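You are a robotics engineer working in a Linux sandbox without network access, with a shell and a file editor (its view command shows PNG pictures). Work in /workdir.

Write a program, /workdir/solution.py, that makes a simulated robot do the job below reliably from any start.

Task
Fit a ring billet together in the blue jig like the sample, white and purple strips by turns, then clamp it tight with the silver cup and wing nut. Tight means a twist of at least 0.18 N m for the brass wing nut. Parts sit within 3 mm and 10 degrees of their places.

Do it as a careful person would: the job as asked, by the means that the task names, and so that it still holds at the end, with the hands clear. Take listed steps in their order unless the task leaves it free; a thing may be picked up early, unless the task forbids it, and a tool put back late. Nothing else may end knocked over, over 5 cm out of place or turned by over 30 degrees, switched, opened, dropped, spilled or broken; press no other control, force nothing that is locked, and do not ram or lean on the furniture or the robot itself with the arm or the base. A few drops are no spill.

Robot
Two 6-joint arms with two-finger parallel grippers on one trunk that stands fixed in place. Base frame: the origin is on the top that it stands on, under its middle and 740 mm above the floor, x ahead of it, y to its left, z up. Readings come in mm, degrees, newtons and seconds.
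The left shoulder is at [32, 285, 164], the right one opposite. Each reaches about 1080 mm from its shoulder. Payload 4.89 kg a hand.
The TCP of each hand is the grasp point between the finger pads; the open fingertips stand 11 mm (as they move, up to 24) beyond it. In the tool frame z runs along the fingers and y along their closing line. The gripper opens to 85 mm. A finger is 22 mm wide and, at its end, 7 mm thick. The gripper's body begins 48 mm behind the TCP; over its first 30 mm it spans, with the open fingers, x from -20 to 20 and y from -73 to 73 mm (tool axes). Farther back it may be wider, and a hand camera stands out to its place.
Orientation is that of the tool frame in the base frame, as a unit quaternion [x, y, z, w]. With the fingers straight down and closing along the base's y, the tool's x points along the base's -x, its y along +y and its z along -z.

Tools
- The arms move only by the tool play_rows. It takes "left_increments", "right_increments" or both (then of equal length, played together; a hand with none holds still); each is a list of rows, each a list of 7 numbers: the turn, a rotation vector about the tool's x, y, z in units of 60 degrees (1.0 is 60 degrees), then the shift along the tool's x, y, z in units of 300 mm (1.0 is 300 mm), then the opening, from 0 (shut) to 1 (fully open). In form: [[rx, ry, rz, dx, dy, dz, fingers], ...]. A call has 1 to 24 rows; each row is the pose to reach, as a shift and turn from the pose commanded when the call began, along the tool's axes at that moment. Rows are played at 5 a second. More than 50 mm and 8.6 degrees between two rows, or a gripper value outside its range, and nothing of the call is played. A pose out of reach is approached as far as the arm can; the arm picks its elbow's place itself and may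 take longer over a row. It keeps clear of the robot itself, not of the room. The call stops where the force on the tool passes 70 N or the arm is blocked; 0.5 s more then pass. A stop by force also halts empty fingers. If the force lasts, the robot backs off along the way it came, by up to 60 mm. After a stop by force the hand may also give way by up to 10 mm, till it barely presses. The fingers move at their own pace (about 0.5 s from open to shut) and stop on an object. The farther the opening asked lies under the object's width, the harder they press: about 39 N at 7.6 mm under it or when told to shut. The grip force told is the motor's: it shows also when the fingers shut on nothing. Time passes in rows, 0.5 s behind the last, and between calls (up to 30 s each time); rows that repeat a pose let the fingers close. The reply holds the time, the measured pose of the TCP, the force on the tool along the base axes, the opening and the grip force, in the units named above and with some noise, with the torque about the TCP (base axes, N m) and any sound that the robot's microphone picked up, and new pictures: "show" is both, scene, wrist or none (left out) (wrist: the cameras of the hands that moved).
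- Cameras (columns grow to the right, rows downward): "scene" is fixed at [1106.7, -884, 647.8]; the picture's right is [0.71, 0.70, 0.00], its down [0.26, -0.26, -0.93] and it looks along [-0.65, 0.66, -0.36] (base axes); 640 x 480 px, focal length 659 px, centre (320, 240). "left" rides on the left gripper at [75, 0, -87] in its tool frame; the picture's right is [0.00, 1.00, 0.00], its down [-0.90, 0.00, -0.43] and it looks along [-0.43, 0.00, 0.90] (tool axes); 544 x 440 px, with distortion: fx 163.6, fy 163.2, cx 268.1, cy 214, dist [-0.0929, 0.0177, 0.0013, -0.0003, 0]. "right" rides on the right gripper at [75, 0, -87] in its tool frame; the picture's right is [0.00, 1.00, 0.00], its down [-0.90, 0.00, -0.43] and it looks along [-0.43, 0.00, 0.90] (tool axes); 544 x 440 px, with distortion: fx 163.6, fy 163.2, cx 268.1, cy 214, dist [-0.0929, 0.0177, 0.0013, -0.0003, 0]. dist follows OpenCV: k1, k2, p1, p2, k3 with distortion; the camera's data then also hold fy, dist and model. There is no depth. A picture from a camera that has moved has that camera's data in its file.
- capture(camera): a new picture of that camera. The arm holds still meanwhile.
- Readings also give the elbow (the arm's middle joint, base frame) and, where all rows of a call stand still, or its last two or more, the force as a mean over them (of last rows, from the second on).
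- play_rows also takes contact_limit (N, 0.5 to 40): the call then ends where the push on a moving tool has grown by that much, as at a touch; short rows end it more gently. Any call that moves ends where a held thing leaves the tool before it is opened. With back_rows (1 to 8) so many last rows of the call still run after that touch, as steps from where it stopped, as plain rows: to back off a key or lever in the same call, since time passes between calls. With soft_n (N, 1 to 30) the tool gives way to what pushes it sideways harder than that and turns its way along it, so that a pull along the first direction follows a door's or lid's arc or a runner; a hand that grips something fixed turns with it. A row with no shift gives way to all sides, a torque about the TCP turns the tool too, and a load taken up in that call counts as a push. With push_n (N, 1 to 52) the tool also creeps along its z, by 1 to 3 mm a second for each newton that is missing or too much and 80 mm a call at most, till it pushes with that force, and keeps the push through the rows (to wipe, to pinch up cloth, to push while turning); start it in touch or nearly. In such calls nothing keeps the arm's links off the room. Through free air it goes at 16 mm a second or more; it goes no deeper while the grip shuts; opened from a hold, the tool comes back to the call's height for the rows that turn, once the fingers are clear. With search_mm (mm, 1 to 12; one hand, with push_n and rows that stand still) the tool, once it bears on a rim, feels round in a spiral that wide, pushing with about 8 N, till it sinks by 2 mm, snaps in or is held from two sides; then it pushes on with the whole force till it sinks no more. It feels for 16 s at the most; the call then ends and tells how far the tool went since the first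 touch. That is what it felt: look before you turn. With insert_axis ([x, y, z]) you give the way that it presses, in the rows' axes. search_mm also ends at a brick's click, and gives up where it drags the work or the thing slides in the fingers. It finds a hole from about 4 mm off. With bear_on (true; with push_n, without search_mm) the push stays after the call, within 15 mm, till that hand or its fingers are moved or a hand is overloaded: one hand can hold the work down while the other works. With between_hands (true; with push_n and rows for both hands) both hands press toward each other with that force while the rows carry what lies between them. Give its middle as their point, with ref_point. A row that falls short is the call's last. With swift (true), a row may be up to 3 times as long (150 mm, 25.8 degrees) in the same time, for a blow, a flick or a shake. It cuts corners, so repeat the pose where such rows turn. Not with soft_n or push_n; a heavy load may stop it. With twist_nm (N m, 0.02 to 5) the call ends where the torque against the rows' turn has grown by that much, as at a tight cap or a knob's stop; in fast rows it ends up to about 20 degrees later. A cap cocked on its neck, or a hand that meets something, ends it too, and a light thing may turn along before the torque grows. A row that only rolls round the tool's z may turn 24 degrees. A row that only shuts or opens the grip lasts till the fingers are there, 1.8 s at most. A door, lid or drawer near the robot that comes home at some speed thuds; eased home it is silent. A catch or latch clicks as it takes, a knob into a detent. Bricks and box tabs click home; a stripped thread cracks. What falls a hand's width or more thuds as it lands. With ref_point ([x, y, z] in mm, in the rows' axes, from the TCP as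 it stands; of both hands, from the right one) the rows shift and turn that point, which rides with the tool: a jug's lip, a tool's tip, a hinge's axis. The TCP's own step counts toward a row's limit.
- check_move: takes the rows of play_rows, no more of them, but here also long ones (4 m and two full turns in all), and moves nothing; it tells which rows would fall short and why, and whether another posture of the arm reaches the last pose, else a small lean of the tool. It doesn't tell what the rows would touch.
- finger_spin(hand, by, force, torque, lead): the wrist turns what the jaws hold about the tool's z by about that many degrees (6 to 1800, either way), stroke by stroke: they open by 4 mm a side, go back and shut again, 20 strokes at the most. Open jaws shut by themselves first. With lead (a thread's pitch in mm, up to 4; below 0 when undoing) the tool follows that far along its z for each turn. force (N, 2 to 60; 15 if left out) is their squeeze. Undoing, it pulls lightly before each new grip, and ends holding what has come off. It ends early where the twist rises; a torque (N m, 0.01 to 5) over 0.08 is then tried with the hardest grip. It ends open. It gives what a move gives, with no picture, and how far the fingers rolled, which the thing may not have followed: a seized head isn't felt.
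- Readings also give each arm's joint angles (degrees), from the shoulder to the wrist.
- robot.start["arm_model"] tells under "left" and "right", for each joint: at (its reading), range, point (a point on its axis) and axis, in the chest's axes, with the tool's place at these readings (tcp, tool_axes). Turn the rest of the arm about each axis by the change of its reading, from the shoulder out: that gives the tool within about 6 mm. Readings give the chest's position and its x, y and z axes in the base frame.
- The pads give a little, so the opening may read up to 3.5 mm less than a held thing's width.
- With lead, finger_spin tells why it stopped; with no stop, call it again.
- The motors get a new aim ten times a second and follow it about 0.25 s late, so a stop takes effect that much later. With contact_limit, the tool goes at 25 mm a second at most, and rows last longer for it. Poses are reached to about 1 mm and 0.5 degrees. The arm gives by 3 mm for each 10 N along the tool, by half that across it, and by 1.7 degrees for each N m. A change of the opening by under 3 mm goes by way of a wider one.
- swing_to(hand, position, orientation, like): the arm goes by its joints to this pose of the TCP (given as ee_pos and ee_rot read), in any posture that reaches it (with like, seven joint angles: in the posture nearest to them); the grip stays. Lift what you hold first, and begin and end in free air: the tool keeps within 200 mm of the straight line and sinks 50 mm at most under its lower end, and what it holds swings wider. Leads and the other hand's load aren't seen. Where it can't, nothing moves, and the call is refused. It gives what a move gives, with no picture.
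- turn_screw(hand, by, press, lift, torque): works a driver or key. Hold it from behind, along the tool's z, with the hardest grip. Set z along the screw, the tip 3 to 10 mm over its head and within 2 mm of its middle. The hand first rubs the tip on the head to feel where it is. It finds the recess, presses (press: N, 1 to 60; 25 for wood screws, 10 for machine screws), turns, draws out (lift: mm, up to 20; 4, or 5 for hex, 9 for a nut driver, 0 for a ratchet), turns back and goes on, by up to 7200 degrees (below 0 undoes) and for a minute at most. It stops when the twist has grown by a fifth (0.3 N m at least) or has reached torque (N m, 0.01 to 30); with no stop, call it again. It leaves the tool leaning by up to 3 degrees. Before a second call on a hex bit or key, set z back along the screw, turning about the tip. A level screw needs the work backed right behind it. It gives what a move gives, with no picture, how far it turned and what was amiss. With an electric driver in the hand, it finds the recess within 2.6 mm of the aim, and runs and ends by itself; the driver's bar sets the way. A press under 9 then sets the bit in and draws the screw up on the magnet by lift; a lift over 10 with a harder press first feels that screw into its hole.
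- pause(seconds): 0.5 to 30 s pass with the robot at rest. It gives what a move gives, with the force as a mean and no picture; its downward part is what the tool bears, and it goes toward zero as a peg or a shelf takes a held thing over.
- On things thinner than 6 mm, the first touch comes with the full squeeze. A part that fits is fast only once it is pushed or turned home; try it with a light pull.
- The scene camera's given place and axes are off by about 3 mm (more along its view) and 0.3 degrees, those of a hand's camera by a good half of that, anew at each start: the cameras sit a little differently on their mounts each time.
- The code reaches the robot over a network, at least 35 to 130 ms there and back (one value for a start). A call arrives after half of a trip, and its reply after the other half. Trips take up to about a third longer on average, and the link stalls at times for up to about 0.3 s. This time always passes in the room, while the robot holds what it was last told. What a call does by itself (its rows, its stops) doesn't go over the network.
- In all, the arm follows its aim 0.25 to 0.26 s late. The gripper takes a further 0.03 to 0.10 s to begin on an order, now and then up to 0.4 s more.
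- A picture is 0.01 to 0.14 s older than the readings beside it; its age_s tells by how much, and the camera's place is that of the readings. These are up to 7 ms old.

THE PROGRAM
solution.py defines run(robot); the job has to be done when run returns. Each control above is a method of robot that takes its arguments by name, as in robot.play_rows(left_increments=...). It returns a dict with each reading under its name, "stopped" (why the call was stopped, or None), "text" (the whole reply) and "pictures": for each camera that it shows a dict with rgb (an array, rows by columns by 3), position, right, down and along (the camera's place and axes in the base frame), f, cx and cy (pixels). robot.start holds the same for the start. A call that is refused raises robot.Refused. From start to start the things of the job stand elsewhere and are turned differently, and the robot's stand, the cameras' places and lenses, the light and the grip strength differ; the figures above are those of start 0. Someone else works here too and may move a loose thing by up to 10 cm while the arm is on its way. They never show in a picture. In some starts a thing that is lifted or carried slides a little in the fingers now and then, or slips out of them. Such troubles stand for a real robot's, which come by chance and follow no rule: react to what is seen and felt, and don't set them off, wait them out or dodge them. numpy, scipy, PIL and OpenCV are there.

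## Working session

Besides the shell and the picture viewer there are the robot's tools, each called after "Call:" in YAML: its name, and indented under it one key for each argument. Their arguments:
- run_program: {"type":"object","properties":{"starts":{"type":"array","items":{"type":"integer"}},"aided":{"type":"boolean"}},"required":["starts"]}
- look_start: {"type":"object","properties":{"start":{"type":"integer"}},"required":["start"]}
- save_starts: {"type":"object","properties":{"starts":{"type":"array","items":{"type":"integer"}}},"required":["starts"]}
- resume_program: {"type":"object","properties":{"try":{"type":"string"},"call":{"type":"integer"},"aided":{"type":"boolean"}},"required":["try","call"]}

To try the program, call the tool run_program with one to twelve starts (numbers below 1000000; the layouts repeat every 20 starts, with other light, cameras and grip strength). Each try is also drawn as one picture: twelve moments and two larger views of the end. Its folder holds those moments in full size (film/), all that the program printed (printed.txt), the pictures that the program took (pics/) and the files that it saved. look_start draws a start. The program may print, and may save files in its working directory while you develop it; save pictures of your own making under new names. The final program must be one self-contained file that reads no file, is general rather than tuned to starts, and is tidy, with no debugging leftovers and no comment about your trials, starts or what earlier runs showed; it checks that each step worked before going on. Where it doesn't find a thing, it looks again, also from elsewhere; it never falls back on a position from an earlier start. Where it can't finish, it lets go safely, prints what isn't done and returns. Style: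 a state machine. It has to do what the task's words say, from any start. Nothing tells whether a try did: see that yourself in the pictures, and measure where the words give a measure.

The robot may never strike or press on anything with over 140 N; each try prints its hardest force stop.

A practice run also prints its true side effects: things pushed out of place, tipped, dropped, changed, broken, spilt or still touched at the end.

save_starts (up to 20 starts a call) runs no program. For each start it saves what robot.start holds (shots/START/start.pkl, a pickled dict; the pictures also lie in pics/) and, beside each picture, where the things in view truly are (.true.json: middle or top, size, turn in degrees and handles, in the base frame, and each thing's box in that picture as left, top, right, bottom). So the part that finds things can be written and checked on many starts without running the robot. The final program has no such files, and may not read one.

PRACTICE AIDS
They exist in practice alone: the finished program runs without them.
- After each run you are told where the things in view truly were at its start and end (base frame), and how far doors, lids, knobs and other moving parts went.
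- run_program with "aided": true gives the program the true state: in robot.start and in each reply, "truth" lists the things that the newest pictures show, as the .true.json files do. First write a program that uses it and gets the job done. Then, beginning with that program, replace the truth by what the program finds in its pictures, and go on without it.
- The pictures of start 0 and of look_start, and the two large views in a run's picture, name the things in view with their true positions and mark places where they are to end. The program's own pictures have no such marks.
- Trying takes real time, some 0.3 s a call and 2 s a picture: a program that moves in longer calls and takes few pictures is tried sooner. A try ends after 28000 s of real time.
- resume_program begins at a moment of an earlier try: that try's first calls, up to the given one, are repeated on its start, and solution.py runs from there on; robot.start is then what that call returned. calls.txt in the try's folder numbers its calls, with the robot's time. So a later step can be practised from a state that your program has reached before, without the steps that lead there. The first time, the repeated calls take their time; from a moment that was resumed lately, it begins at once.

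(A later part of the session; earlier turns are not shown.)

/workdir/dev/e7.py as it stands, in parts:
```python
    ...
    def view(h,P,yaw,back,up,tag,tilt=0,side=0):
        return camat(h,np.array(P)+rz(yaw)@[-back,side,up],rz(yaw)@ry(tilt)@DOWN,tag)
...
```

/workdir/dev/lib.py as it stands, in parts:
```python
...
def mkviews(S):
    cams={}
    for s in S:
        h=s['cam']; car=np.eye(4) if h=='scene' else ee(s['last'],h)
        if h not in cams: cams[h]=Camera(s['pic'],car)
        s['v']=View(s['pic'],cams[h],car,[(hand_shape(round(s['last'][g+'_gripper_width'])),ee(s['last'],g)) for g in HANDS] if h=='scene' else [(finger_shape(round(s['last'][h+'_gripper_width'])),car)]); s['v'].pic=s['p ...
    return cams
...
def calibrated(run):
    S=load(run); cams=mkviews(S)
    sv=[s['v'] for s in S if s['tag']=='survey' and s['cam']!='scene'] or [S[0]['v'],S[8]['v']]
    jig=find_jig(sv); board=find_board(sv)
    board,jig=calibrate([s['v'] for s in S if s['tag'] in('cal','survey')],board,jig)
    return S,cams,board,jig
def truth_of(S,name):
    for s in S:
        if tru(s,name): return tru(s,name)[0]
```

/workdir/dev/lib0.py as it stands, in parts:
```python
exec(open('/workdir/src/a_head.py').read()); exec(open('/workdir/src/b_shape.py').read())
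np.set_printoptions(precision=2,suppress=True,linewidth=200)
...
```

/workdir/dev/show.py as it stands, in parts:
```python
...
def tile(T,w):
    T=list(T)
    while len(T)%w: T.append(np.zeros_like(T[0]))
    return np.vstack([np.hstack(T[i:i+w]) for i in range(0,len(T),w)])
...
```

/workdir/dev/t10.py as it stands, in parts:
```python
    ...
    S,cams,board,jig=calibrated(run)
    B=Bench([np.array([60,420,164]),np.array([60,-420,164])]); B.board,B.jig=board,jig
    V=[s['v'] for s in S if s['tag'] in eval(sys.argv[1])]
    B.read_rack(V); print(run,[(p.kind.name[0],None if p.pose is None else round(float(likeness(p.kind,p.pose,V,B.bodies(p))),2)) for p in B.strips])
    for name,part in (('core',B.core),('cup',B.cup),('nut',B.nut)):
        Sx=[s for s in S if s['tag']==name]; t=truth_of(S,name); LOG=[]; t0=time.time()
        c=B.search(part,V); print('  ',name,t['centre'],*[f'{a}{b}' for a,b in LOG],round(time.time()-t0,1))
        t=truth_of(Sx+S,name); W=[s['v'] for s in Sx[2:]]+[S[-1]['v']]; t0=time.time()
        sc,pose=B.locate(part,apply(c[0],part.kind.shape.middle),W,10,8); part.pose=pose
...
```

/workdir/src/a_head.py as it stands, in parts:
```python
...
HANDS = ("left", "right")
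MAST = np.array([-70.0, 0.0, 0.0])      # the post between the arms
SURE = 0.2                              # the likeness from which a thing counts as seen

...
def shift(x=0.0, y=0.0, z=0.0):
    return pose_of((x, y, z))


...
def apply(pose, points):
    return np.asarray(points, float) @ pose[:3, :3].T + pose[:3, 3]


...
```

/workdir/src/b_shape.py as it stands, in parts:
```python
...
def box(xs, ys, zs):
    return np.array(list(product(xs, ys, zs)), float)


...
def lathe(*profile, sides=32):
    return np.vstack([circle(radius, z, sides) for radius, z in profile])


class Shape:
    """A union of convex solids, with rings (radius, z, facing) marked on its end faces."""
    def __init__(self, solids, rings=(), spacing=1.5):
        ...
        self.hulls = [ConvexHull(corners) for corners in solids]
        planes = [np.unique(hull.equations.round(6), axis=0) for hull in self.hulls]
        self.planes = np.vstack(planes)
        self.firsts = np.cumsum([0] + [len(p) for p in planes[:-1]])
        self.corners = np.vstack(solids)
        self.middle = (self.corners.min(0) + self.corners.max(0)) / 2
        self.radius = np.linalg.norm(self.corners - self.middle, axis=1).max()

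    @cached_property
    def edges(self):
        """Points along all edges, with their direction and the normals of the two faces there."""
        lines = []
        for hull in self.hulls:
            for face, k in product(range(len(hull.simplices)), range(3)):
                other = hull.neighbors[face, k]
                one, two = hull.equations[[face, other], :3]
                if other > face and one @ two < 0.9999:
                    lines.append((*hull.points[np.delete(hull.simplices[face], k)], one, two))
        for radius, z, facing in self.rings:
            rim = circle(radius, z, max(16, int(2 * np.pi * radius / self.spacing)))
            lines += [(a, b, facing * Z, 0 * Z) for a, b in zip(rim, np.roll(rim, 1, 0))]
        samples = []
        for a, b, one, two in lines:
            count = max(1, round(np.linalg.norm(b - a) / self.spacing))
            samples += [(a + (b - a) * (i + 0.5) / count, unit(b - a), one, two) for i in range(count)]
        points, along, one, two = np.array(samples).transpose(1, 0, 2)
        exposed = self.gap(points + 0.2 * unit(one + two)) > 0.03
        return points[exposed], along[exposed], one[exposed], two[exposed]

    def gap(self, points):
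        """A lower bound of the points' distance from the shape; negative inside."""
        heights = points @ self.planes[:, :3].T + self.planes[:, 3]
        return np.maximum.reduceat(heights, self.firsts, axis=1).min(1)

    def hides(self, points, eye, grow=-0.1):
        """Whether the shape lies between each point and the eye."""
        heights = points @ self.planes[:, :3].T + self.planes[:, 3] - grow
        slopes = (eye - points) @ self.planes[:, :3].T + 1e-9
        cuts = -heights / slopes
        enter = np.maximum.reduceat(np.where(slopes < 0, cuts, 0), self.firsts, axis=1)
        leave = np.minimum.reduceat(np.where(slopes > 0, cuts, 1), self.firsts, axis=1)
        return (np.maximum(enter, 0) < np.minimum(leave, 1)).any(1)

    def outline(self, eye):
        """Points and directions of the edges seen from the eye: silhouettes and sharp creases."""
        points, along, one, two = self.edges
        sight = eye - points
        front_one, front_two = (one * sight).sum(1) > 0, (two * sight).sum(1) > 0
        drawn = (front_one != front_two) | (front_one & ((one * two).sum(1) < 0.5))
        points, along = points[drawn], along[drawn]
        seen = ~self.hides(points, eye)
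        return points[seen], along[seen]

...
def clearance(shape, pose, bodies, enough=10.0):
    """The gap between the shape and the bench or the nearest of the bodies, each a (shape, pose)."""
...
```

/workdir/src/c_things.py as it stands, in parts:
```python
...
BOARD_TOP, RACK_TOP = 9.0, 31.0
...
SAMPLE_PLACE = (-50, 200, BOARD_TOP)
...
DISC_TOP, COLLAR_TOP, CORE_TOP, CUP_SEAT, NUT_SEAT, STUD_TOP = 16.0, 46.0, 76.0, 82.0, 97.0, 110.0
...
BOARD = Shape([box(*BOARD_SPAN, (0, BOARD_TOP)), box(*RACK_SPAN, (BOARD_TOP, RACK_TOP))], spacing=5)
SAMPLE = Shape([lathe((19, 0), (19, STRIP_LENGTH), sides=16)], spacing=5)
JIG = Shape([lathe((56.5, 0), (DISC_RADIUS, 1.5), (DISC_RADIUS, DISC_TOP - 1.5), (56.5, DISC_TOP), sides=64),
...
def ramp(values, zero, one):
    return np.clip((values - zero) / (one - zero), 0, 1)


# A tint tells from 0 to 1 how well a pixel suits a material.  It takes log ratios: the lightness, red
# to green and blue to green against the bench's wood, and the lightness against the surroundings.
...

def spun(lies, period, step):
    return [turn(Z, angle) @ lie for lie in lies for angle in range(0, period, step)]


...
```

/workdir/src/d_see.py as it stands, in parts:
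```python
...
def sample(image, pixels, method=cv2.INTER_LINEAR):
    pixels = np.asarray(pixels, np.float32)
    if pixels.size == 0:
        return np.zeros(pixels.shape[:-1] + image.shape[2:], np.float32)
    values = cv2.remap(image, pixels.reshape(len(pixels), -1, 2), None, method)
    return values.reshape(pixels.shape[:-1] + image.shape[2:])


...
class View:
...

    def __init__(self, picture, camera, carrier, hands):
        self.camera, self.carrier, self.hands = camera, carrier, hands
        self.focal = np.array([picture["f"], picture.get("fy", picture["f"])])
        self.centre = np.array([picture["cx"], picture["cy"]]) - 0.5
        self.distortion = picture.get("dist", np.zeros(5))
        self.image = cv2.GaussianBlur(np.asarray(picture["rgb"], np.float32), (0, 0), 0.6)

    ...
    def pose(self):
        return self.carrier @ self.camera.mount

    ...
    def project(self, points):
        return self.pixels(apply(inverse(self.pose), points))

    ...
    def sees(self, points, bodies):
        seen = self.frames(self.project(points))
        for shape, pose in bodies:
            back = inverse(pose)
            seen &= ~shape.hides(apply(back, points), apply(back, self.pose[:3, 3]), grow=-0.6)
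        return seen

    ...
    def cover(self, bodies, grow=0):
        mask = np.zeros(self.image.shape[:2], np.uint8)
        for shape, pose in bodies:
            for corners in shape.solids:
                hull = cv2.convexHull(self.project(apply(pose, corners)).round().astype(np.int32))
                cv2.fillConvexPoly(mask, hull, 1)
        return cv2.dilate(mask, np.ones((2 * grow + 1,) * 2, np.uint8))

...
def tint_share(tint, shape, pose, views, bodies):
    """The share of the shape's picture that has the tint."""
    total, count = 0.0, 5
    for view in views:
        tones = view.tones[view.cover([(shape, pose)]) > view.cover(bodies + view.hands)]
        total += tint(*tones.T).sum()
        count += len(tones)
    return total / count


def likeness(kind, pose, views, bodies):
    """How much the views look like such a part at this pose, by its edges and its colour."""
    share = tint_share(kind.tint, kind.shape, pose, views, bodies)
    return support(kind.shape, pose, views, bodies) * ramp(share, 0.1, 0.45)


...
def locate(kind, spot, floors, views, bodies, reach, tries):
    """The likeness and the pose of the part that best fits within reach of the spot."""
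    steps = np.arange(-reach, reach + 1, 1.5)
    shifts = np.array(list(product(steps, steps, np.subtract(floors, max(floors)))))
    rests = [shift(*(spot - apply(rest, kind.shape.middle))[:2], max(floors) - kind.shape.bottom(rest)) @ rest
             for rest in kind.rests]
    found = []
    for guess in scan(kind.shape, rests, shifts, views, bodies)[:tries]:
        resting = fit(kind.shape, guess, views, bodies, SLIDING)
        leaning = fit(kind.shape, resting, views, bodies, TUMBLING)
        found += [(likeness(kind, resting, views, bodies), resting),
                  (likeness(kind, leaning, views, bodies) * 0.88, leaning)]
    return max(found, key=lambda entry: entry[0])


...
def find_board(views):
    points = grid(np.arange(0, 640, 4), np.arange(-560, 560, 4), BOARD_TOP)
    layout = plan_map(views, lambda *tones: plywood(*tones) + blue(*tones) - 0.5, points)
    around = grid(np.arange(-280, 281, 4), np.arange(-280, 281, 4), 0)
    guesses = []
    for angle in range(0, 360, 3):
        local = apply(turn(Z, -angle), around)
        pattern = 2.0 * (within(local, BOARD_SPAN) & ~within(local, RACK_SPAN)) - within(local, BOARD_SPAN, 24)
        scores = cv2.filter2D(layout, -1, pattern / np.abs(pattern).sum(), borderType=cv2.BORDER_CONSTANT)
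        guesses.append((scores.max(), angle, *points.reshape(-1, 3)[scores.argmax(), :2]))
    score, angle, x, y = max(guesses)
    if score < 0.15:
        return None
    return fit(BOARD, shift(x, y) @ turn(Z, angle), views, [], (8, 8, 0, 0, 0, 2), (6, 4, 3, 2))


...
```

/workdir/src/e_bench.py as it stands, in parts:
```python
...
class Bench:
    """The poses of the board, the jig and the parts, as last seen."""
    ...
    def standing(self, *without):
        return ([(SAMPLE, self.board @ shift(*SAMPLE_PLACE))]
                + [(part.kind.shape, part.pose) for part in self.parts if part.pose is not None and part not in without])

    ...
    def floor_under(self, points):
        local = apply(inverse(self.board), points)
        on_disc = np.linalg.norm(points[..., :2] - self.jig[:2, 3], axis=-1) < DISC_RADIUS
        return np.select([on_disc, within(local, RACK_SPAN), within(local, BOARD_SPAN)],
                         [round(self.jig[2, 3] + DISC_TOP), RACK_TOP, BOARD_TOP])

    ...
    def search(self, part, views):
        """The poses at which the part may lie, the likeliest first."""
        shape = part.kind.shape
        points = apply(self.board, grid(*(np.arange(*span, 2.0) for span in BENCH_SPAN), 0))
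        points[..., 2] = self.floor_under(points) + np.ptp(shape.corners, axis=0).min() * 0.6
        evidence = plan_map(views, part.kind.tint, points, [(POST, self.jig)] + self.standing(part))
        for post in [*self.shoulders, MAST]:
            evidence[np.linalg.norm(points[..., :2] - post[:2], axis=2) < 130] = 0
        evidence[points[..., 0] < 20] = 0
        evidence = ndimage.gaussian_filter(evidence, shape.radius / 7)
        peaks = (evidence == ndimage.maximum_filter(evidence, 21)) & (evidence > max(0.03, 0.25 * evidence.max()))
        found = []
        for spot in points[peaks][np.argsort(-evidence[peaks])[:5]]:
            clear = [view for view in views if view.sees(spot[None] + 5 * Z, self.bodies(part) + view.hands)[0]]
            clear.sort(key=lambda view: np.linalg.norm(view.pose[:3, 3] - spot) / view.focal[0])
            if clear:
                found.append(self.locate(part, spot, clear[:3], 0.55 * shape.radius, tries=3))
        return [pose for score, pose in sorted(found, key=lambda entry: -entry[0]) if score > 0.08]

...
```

View /workdir/v/a.png

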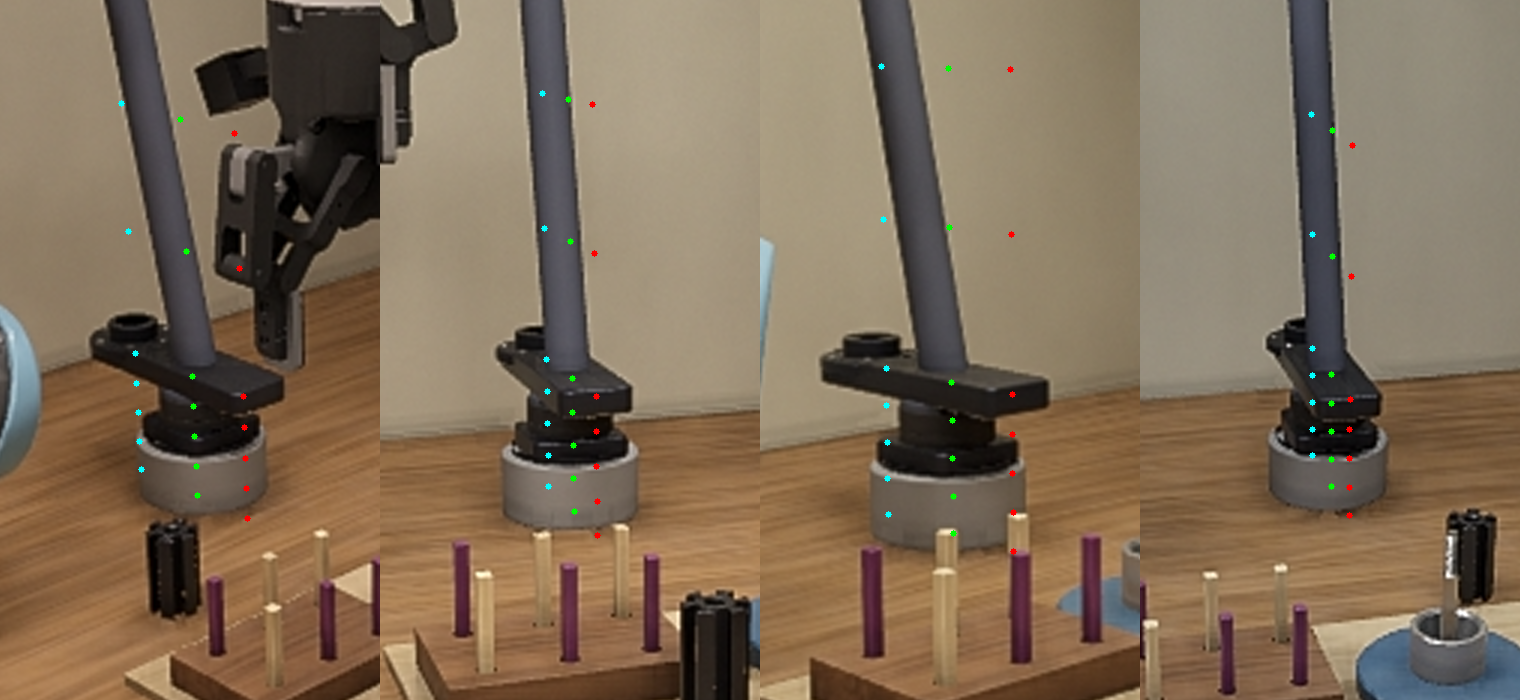

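View /workdir/v/b.png

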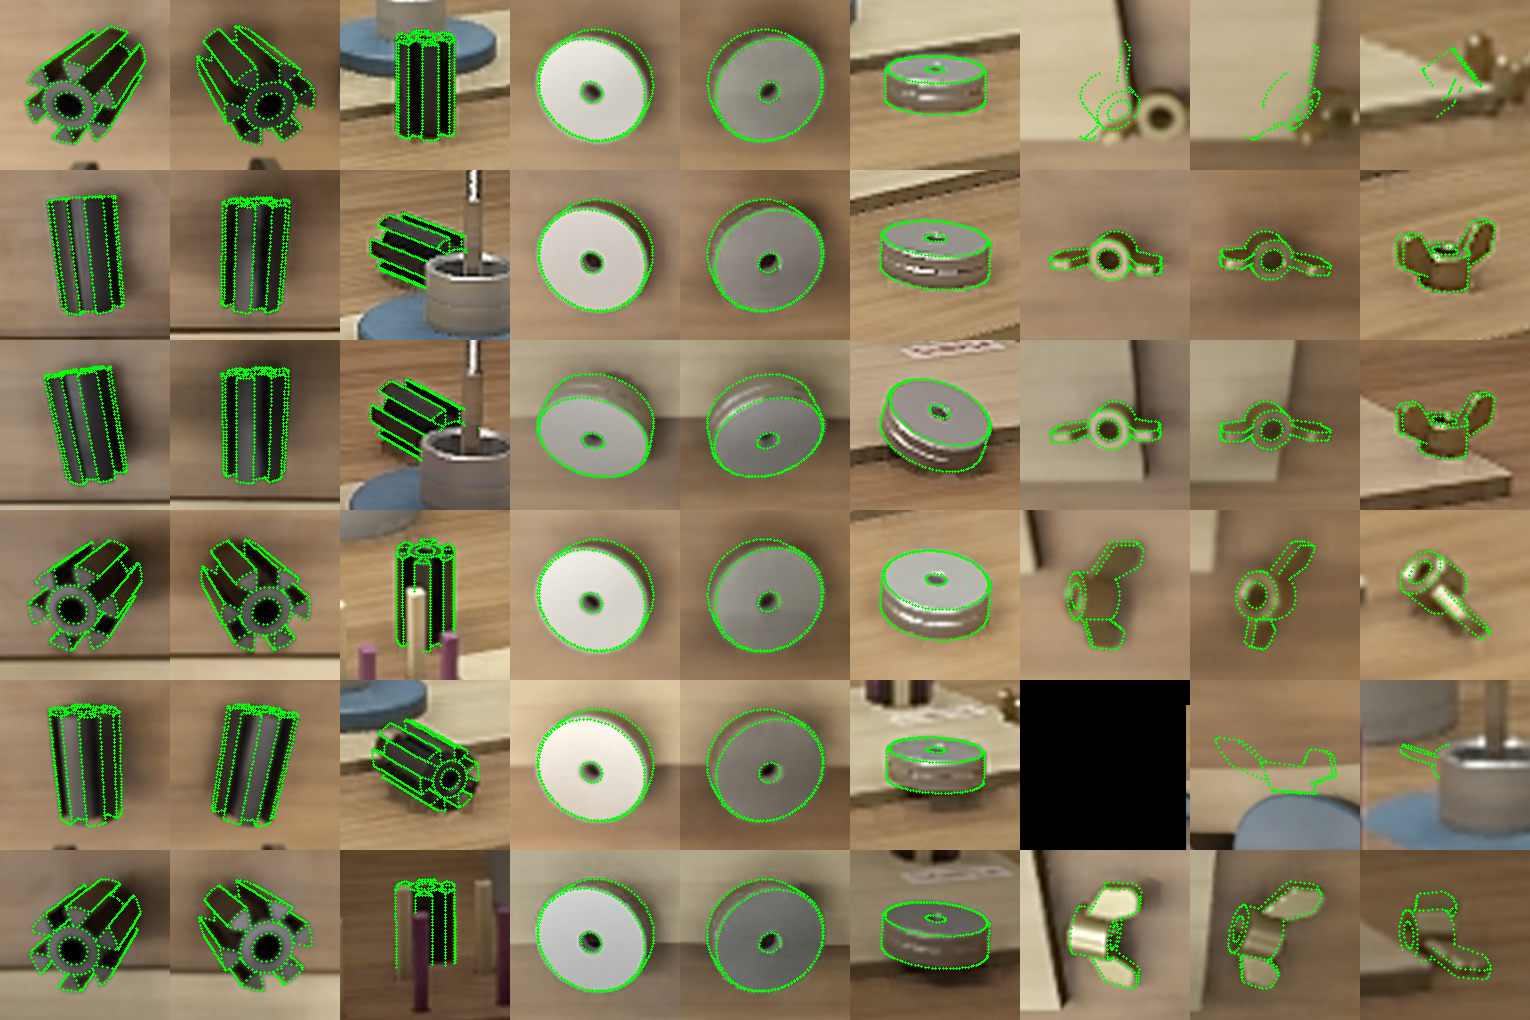

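```bash
cd /workdir && python3 - <<'EOF'
s=open('/workdir/src/a_head.py').read()
s=s.replace("MAST = np.array([-70.0, 0.0, 0.0])      # the post between the arms\n","").replace("SURE = 0.2                              #","SURE = 0.2  #")
open('/workdir/src/a_head.py','w').write(s)
s=open('/workdir/src/c_things.py').read()
i,j=s.index('# A tint tells'),s.index('def spun')
s=s[:i]+'''# A tint tells from 0 to 1 how well each pixel of a view suits a material.
def blue(view):
    return ramp(view.cool - view.red, 0.45, 0.62)


def plywood(view):
    return ramp(view.red, 0.02, -0.1) * ramp(view.cool, 0.3, 0.2) * ramp(view.light, -0.1, 0.15)


def black(view):
    sheen = ramp(view.light, 0.2, -0.2) * ramp(view.cool - view.red, 0.2, 0.4)
    return view.odd * np.maximum(ramp(view.light, -0.6, -1.0), sheen)


def silver(view):
    return view.odd * ramp(view.cool, 0.06, 0.2) * ramp(view.red, -0.02, -0.12) * ramp(view.light, -1.0, -0.6)


def brass(view):
    glint = ramp(view.red, -0.03, -0.12) * ramp(view.cool - 0.2 * view.light, 0.2, 0.1)
    return view.odd * np.maximum(ramp(view.cool, 0.03, -0.1), glint) * ramp(view.light, -1.5, -1.0)


def purple(view):
    return view.odd * ramp(view.cool + view.red, 0.3, 0.55) * ramp(view.red, -0.1, 0.05)


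def white(view):
    return view.odd * ramp(view.red + 0.1 * view.light, 0.06, -0.02) * ramp(view.cool, 0.3, 0.2) * ramp(view.light, -1.3, -0.9)


'''+s[j:]
s=s.replace("SAMPLE = Shape(",'''MAST = Shape([lathe((54, 0), (54, 85), sides=12), box((-115, 80), (-28, 28), (80, 110)),
              np.vstack([box((x - 20, x + 20), (-20, 20), [z]) for x, z in ((-10, 100), (-120, 600))])], spacing=10)
SAMPLE = Shape(''')
open('/workdir/src/c_things.py','w').write(s)

s=open('/workdir/src/d_see.py').read()
i,j=s.index('    @cached_property\n    def tones'),s.index('    @cached_property\n    def contrast')
s=s[:i]+'''    @cached_property
    def tones(self):
        """Log ratios against the wood: of the lightness, of red to green and of blue to green."""
        red, green, cool = np.log((self.image + 4) / self.wood).transpose(2, 0, 1)
        return np.dstack([(red + green) / 2, red - green, cool - green]).astype(np.float32)

    light = property(lambda self: self.tones[..., 0])
    red = property(lambda self: self.tones[..., 1])
    cool = property(lambda self: self.tones[..., 2])

    @cached_property
    def odd(self):
        """How much each pixel differs from the surface that would show there, from 0 to 1."""
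        rows, columns = np.indices(self.image.shape[:2], np.float32)
        bent = (np.dstack([columns, rows]) - self.centre) / self.focal
        plane = cv2.undistortPoints(bent.reshape(-1, 1, 2), np.eye(3), self.distortion).reshape(bent.shape)
        rays, eye = np.dstack([plane, np.ones_like(rows)]) @ self.pose[:3, :3].T, self.pose[:3, 3]
        rays /= np.minimum(rays[..., 2:], -0.01)
        surface = np.zeros(rows.shape, np.uint8)
        for level in (1, 5, BOARD_TOP, 10, 17, BOARD_TOP + DISC_TOP, RACK_TOP):
            floor = self.floor_under(eye + (level - eye[2]) * rays)
            surface = np.where(floor >= level, floor + (floor > level), surface).astype(np.uint8)
        rest = self.tones * (60, 170, 130)
        for label in np.unique(surface)[1:]:
            beside = (cv2.dilate(np.uint8(surface == label), np.ones((41, 41))) > 0) & (surface < label)
            rest[surface == label] += np.median(rest[beside], axis=0) - np.median(rest[surface == label], axis=0)
        rest = np.clip(rest + 128, 0, 255).astype(np.uint8)
        odd = ramp(np.linalg.norm(cv2.absdiff(rest, cv2.medianBlur(rest, 71)), axis=2), 9, 22).astype(np.float32)
        rims = cv2.morphologyEx(surface, cv2.MORPH_GRADIENT, np.ones((3, 3))) > 0
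        return np.where(rims, cv2.morphologyEx(odd, cv2.MORPH_OPEN, np.ones((5, 5))), odd)

    def tinted(self, tint):
        if tint not in self.tints:
            self.tints[tint] = tint(self)
        return self.tints[tint]

'''+s[j:]
s=s.replace('''    def __init__(self, picture, camera, carrier, hands):
        self.camera, self.carrier, self.hands = camera, carrier, hands''','''    def __init__(self, picture, camera, carrier, hands, floor_under):
        self.camera, self.carrier, self.hands, self.floor_under = camera, carrier, hands, floor_under
        self.tints = {}''')
s=s.replace('''picture.get("dist", np.zeros(5))''','''np.asarray(picture.get("dist", np.zeros(5)), float)''')
s=s.replace('''        tones = view.tones[view.cover([(shape, pose)]) > view.cover(bodies + view.hands)]
        total += tint(*tones.T).sum()
        count += len(tones)
    return total / count''','''        points = apply(pose, shape.inside)
        values = sample(view.tinted(tint), view.project(points[view.sees(points, bodies + view.hands)]))
        total += values.sum()
        count += len(values)
    return total / count''')
s=s.replace("lambda *tones: plywood(*tones) + blue(*tones) - 0.5","lambda view: plywood(view) + blue(view) - 0.5")
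s=s.replace('''        found += [(likeness(kind, resting, views, bodies), resting),
                  (likeness(kind, leaning, views, bodies) * 0.88, leaning)]
''','''        for pose, trust in ((resting, 1.0), (leaning, 0.88)):
            room = ramp(clearance(kind.shape, pose, bodies), -6, -2)
            found.append((trust * room * likeness(kind, pose, views, bodies), pose))
''')
s=s.replace("ramp(share, 0.1, 0.45)","ramp(share, 0.05, 0.5)")
open('/workdir/src/d_see.py','w').write(s)

s=open('/workdir/src/b_shape.py').read()
s=s.replace('''    def gap(self, points):''','''    @cached_property
    def inside(self):
        """Some points spread through the shape."""
        points = np.random.default_rng(0).uniform(self.corners.min(0), self.corners.max(0), (1500, 3))
        return points[self.gap(points) < -0.3][:200]

    def gap(self, points):''')
open('/workdir/src/b_shape.py','w').write(s)

s=open('/workdir/src/e_bench.py').read()
s=s.replace("return ([(SAMPLE, self.board @ shift(*SAMPLE_PLACE))]","return ([(MAST, np.eye(4)), (SAMPLE, self.board @ shift(*SAMPLE_PLACE))]")
s=s.replace("for post in [*self.shoulders, MAST]:","for shoulder in self.shoulders:").replace("post[:2], axis=2) < 130","shoulder[:2], axis=2) < 130")
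s=s.replace("0.25 * evidence.max()","0.35 * evidence.max()").replace("        peaks = (","        self.evidence = evidence\n        peaks = (")
open('/workdir/src/e_bench.py','w').write(s)
s=open('/workdir/dev/lib.py').read()
s=s.replace("car)]); s['v'].pic","car)],lambda p: BENCH[0].floor_under(p)); s['v'].pic")
s=s.replace("    return S,cams,board,jig","    B=BENCH[0]=Bench([np.array([60,420,164]),np.array([60,-420,164])]); B.board,B.jig=board,jig\n    return S,cams,board,jig")
s+="BENCH=[None]\n"
open('/workdir/dev/lib.py','w').write(s)
s=open('/workdir/dev/t10.py').read()
s=s.replace("B=Bench([np.array([60,420,164]),np.array([60,-420,164])]); B.board,B.jig=board,jig","B=BENCH[0]")
s=s.replace("T=[]","T=[];E=[];O=[]").replace("        t=truth_of(Sx+S","        E.append((B.evidence/B.evidence.max()*255).astype('u1')[60:])\n        t=truth_of(Sx+S")
s=s.replace("    for name,part in","    O+=[cv2.resize((s['v'].odd*255).astype('u1'),(544,440)) for s in S[:3]]\n    for name,part in")
s+="cv2.imwrite('/workdir/v/a.png',tile(E,3)); cv2.imwrite('/workdir/v/c.png',tile(O[:3]+O[12:],3))\n"
open('/workdir/dev/t10.py','w').write(s)
EOF
cd dev; python3 t10.py "('survey',)"
```

```text
009_start23 [('w', 0.4), ('p', 0.54), ('w', 0.31), ('p', 0.52), ('w', 0.35), ('p', 0.5)]
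   core [407.0, 54.0, 30.0] [408.  54.]0.41 [422. 136.]0.11 [340.  52.]0.02 6.0
        0.41 [0.01 0.28 0.  ] 0.0 0 11.7 -109.0 2.9 0.98
   cup [420.0, 141.0, 8.0] [418. 140.]0.53 [266. 312.]0.17 2.0
        0.5 [-0.07 -0.34 -0.5 ] 0.0 0 2.4 126.0 2.1 0.9
   nut [357.0, 361.0, 12.0] [354. 364.]0.16 [400. 290.]0.09 [ 58. 276.]0.23 [474. 112.]0.04 6.3
        0.0 [-315.74  -79.08   -3.56] 89.4 16 100.1 -80.0 2.9 0.06
009_start25 [('w', 0.45), ('p', 0.48), ('w', 0.4), ('p', 0.49), ('w', 0.41), ('p', 0.46)]
   core [193.0, 122.0, 18.0] [192. 122.]0.49 1.7
        0.5 [ 0.18  0.18 -0.52] 90.0 90 -150.0 3.0 3.3 0.98
   cup [490.0, 135.0, 8.0] [488. 137.]0.57 [316. 240.]0.21 2.0
        0.54 [ 0.15 -0.1  -0.5 ] 0.0 0 0.2 -40.0 2.1 0.74
   nut [510.0, 216.0, 10.0] [506. 211.]0.38 [297. 310.]0.08 [ 31. 566.]0.19 [404. -66.]0.13 [356. -20.]0.09 9.1
        0.46 [-0.01  0.06 -0.  ] 0.0 0 85.4 85.0 2.8 0.86
009_start28 [('w', 0.46), ('p', 0.48), ('w', 0.4), ('p', 0.48), ('w', 0.4), ('p', 0.48)]
   core [193.0, 99.0, 18.0] [192. 100.]0.49 [420. 176.]0.07 4.0
        0.46 [ 0.08  0.05 -0.52] 90.0 90 -16.3 6.0 3.1 0.98
   cup [420.0, 177.0, 16.0] [422. 182.]0.44 1.3
        0.45 [-0.38  0.08  0.81] 19.6 22 80.8 -137.0 2.2 0.81
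   nut [390.0, 291.0, 19.0] [386. 294.]0.21 [316. 270.]0.15 [ 42. 279.]0.26 [296. 312.]0.06 [404. -68.]0.05 9.0
        0.01 [-323.88  -13.29  -11.56] 90.9 0 10.9 91.0 2.6 0.08
009_start34 [('w', 0.46), ('p', 0.46), ('w', 0.43), ('p', 0.45), ('w', 0.36), ('p', 0.4)]
   core [203.0, -15.0, 30.0] [202. -14.]0.45 1.7
        0.46 [-0.63 -0.05  0.  ] 0.0 0 4.2 -115.0 3.1 0.92
   cup [491.0, 35.0, 8.0] [492.  34.]0.58 [318. 266.]0.22 2.1
        0.51 [-0.29  0.26 -0.5 ] 0.0 0 -0.4 89.0 1.9 0.91
   nut [426.0, 321.0, 8.0] [420. 320.]0.33 [290. 312.]0.11 [354. -18.]0.04 [312. 274.]0.0 [404. -68.]0.06 11.9
        0.33 [ 0.32  0.39 -0.46] 128.0 128 162.0 -19.0 3.1 0.89
009_start36 [('w', 0.37), ('p', 0.38), ('w', 0.39), ('p', 0.39), ('w', 0.33), ('p', 0.49)]
   core [419.0, -93.0, 18.0] [418. -92.]0.32 1.7
        0.28 [-0.58 -0.1   0.87] 91.0 90 77.0 -94.0 3.1 0.96
   cup [365.0, 88.0, 17.0] [358.  90.]0.56 [267. 144.]0.31 2.3
        0.49 [ 0.2  -0.38 -0.5 ] 0.0 0 0.2 -113.0 2.1 0.89
   nut [295.0, 193.0, 19.0] [295. 194.]0.23 [  36. -272.]0.18 [267. 140.]0.15 [ 314. -124.]0.0 [227. 192.]0.09 9.0
        0.35 [ 0.06 -0.38  0.  ] 0.0 0 111.4 112.0 2.9 0.68
009_start39 [('w', 0.45), ('p', 0.49), ('w', 0.33), ('p', 0.41), ('w', 0.42), ('p', 0.49)]
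   core [169.0, -124.0, 30.0] [ 166. -124.]0.49 [364. 146.]0.06 [ 56. -98.]0.3 3.8
        0.42 [ 0.32 -0.17  0.  ] 0.0 0 17.1 -42.0 3.0 0.95
   cup [361.0, 149.0, 17.0] [356. 152.]0.57 [266. 190.]0.2 [266. 216.]0.18 3.1
        0.52 [ 0.08  0.03 -0.5 ] 0.0 0 2.1 126.0 2.0 0.87
   nut [339.0, 270.0, 9.0] [342. 266.]0.32 [  62. -268.]0.21 [ 308. -224.]0.04 [264. 222.]0.03 [  34. -284.]0.18 7.4
        0.35 [ 0.48 -0.5  -0.99] 90.0 90 168.1 -14.0 3.0 0.9
```

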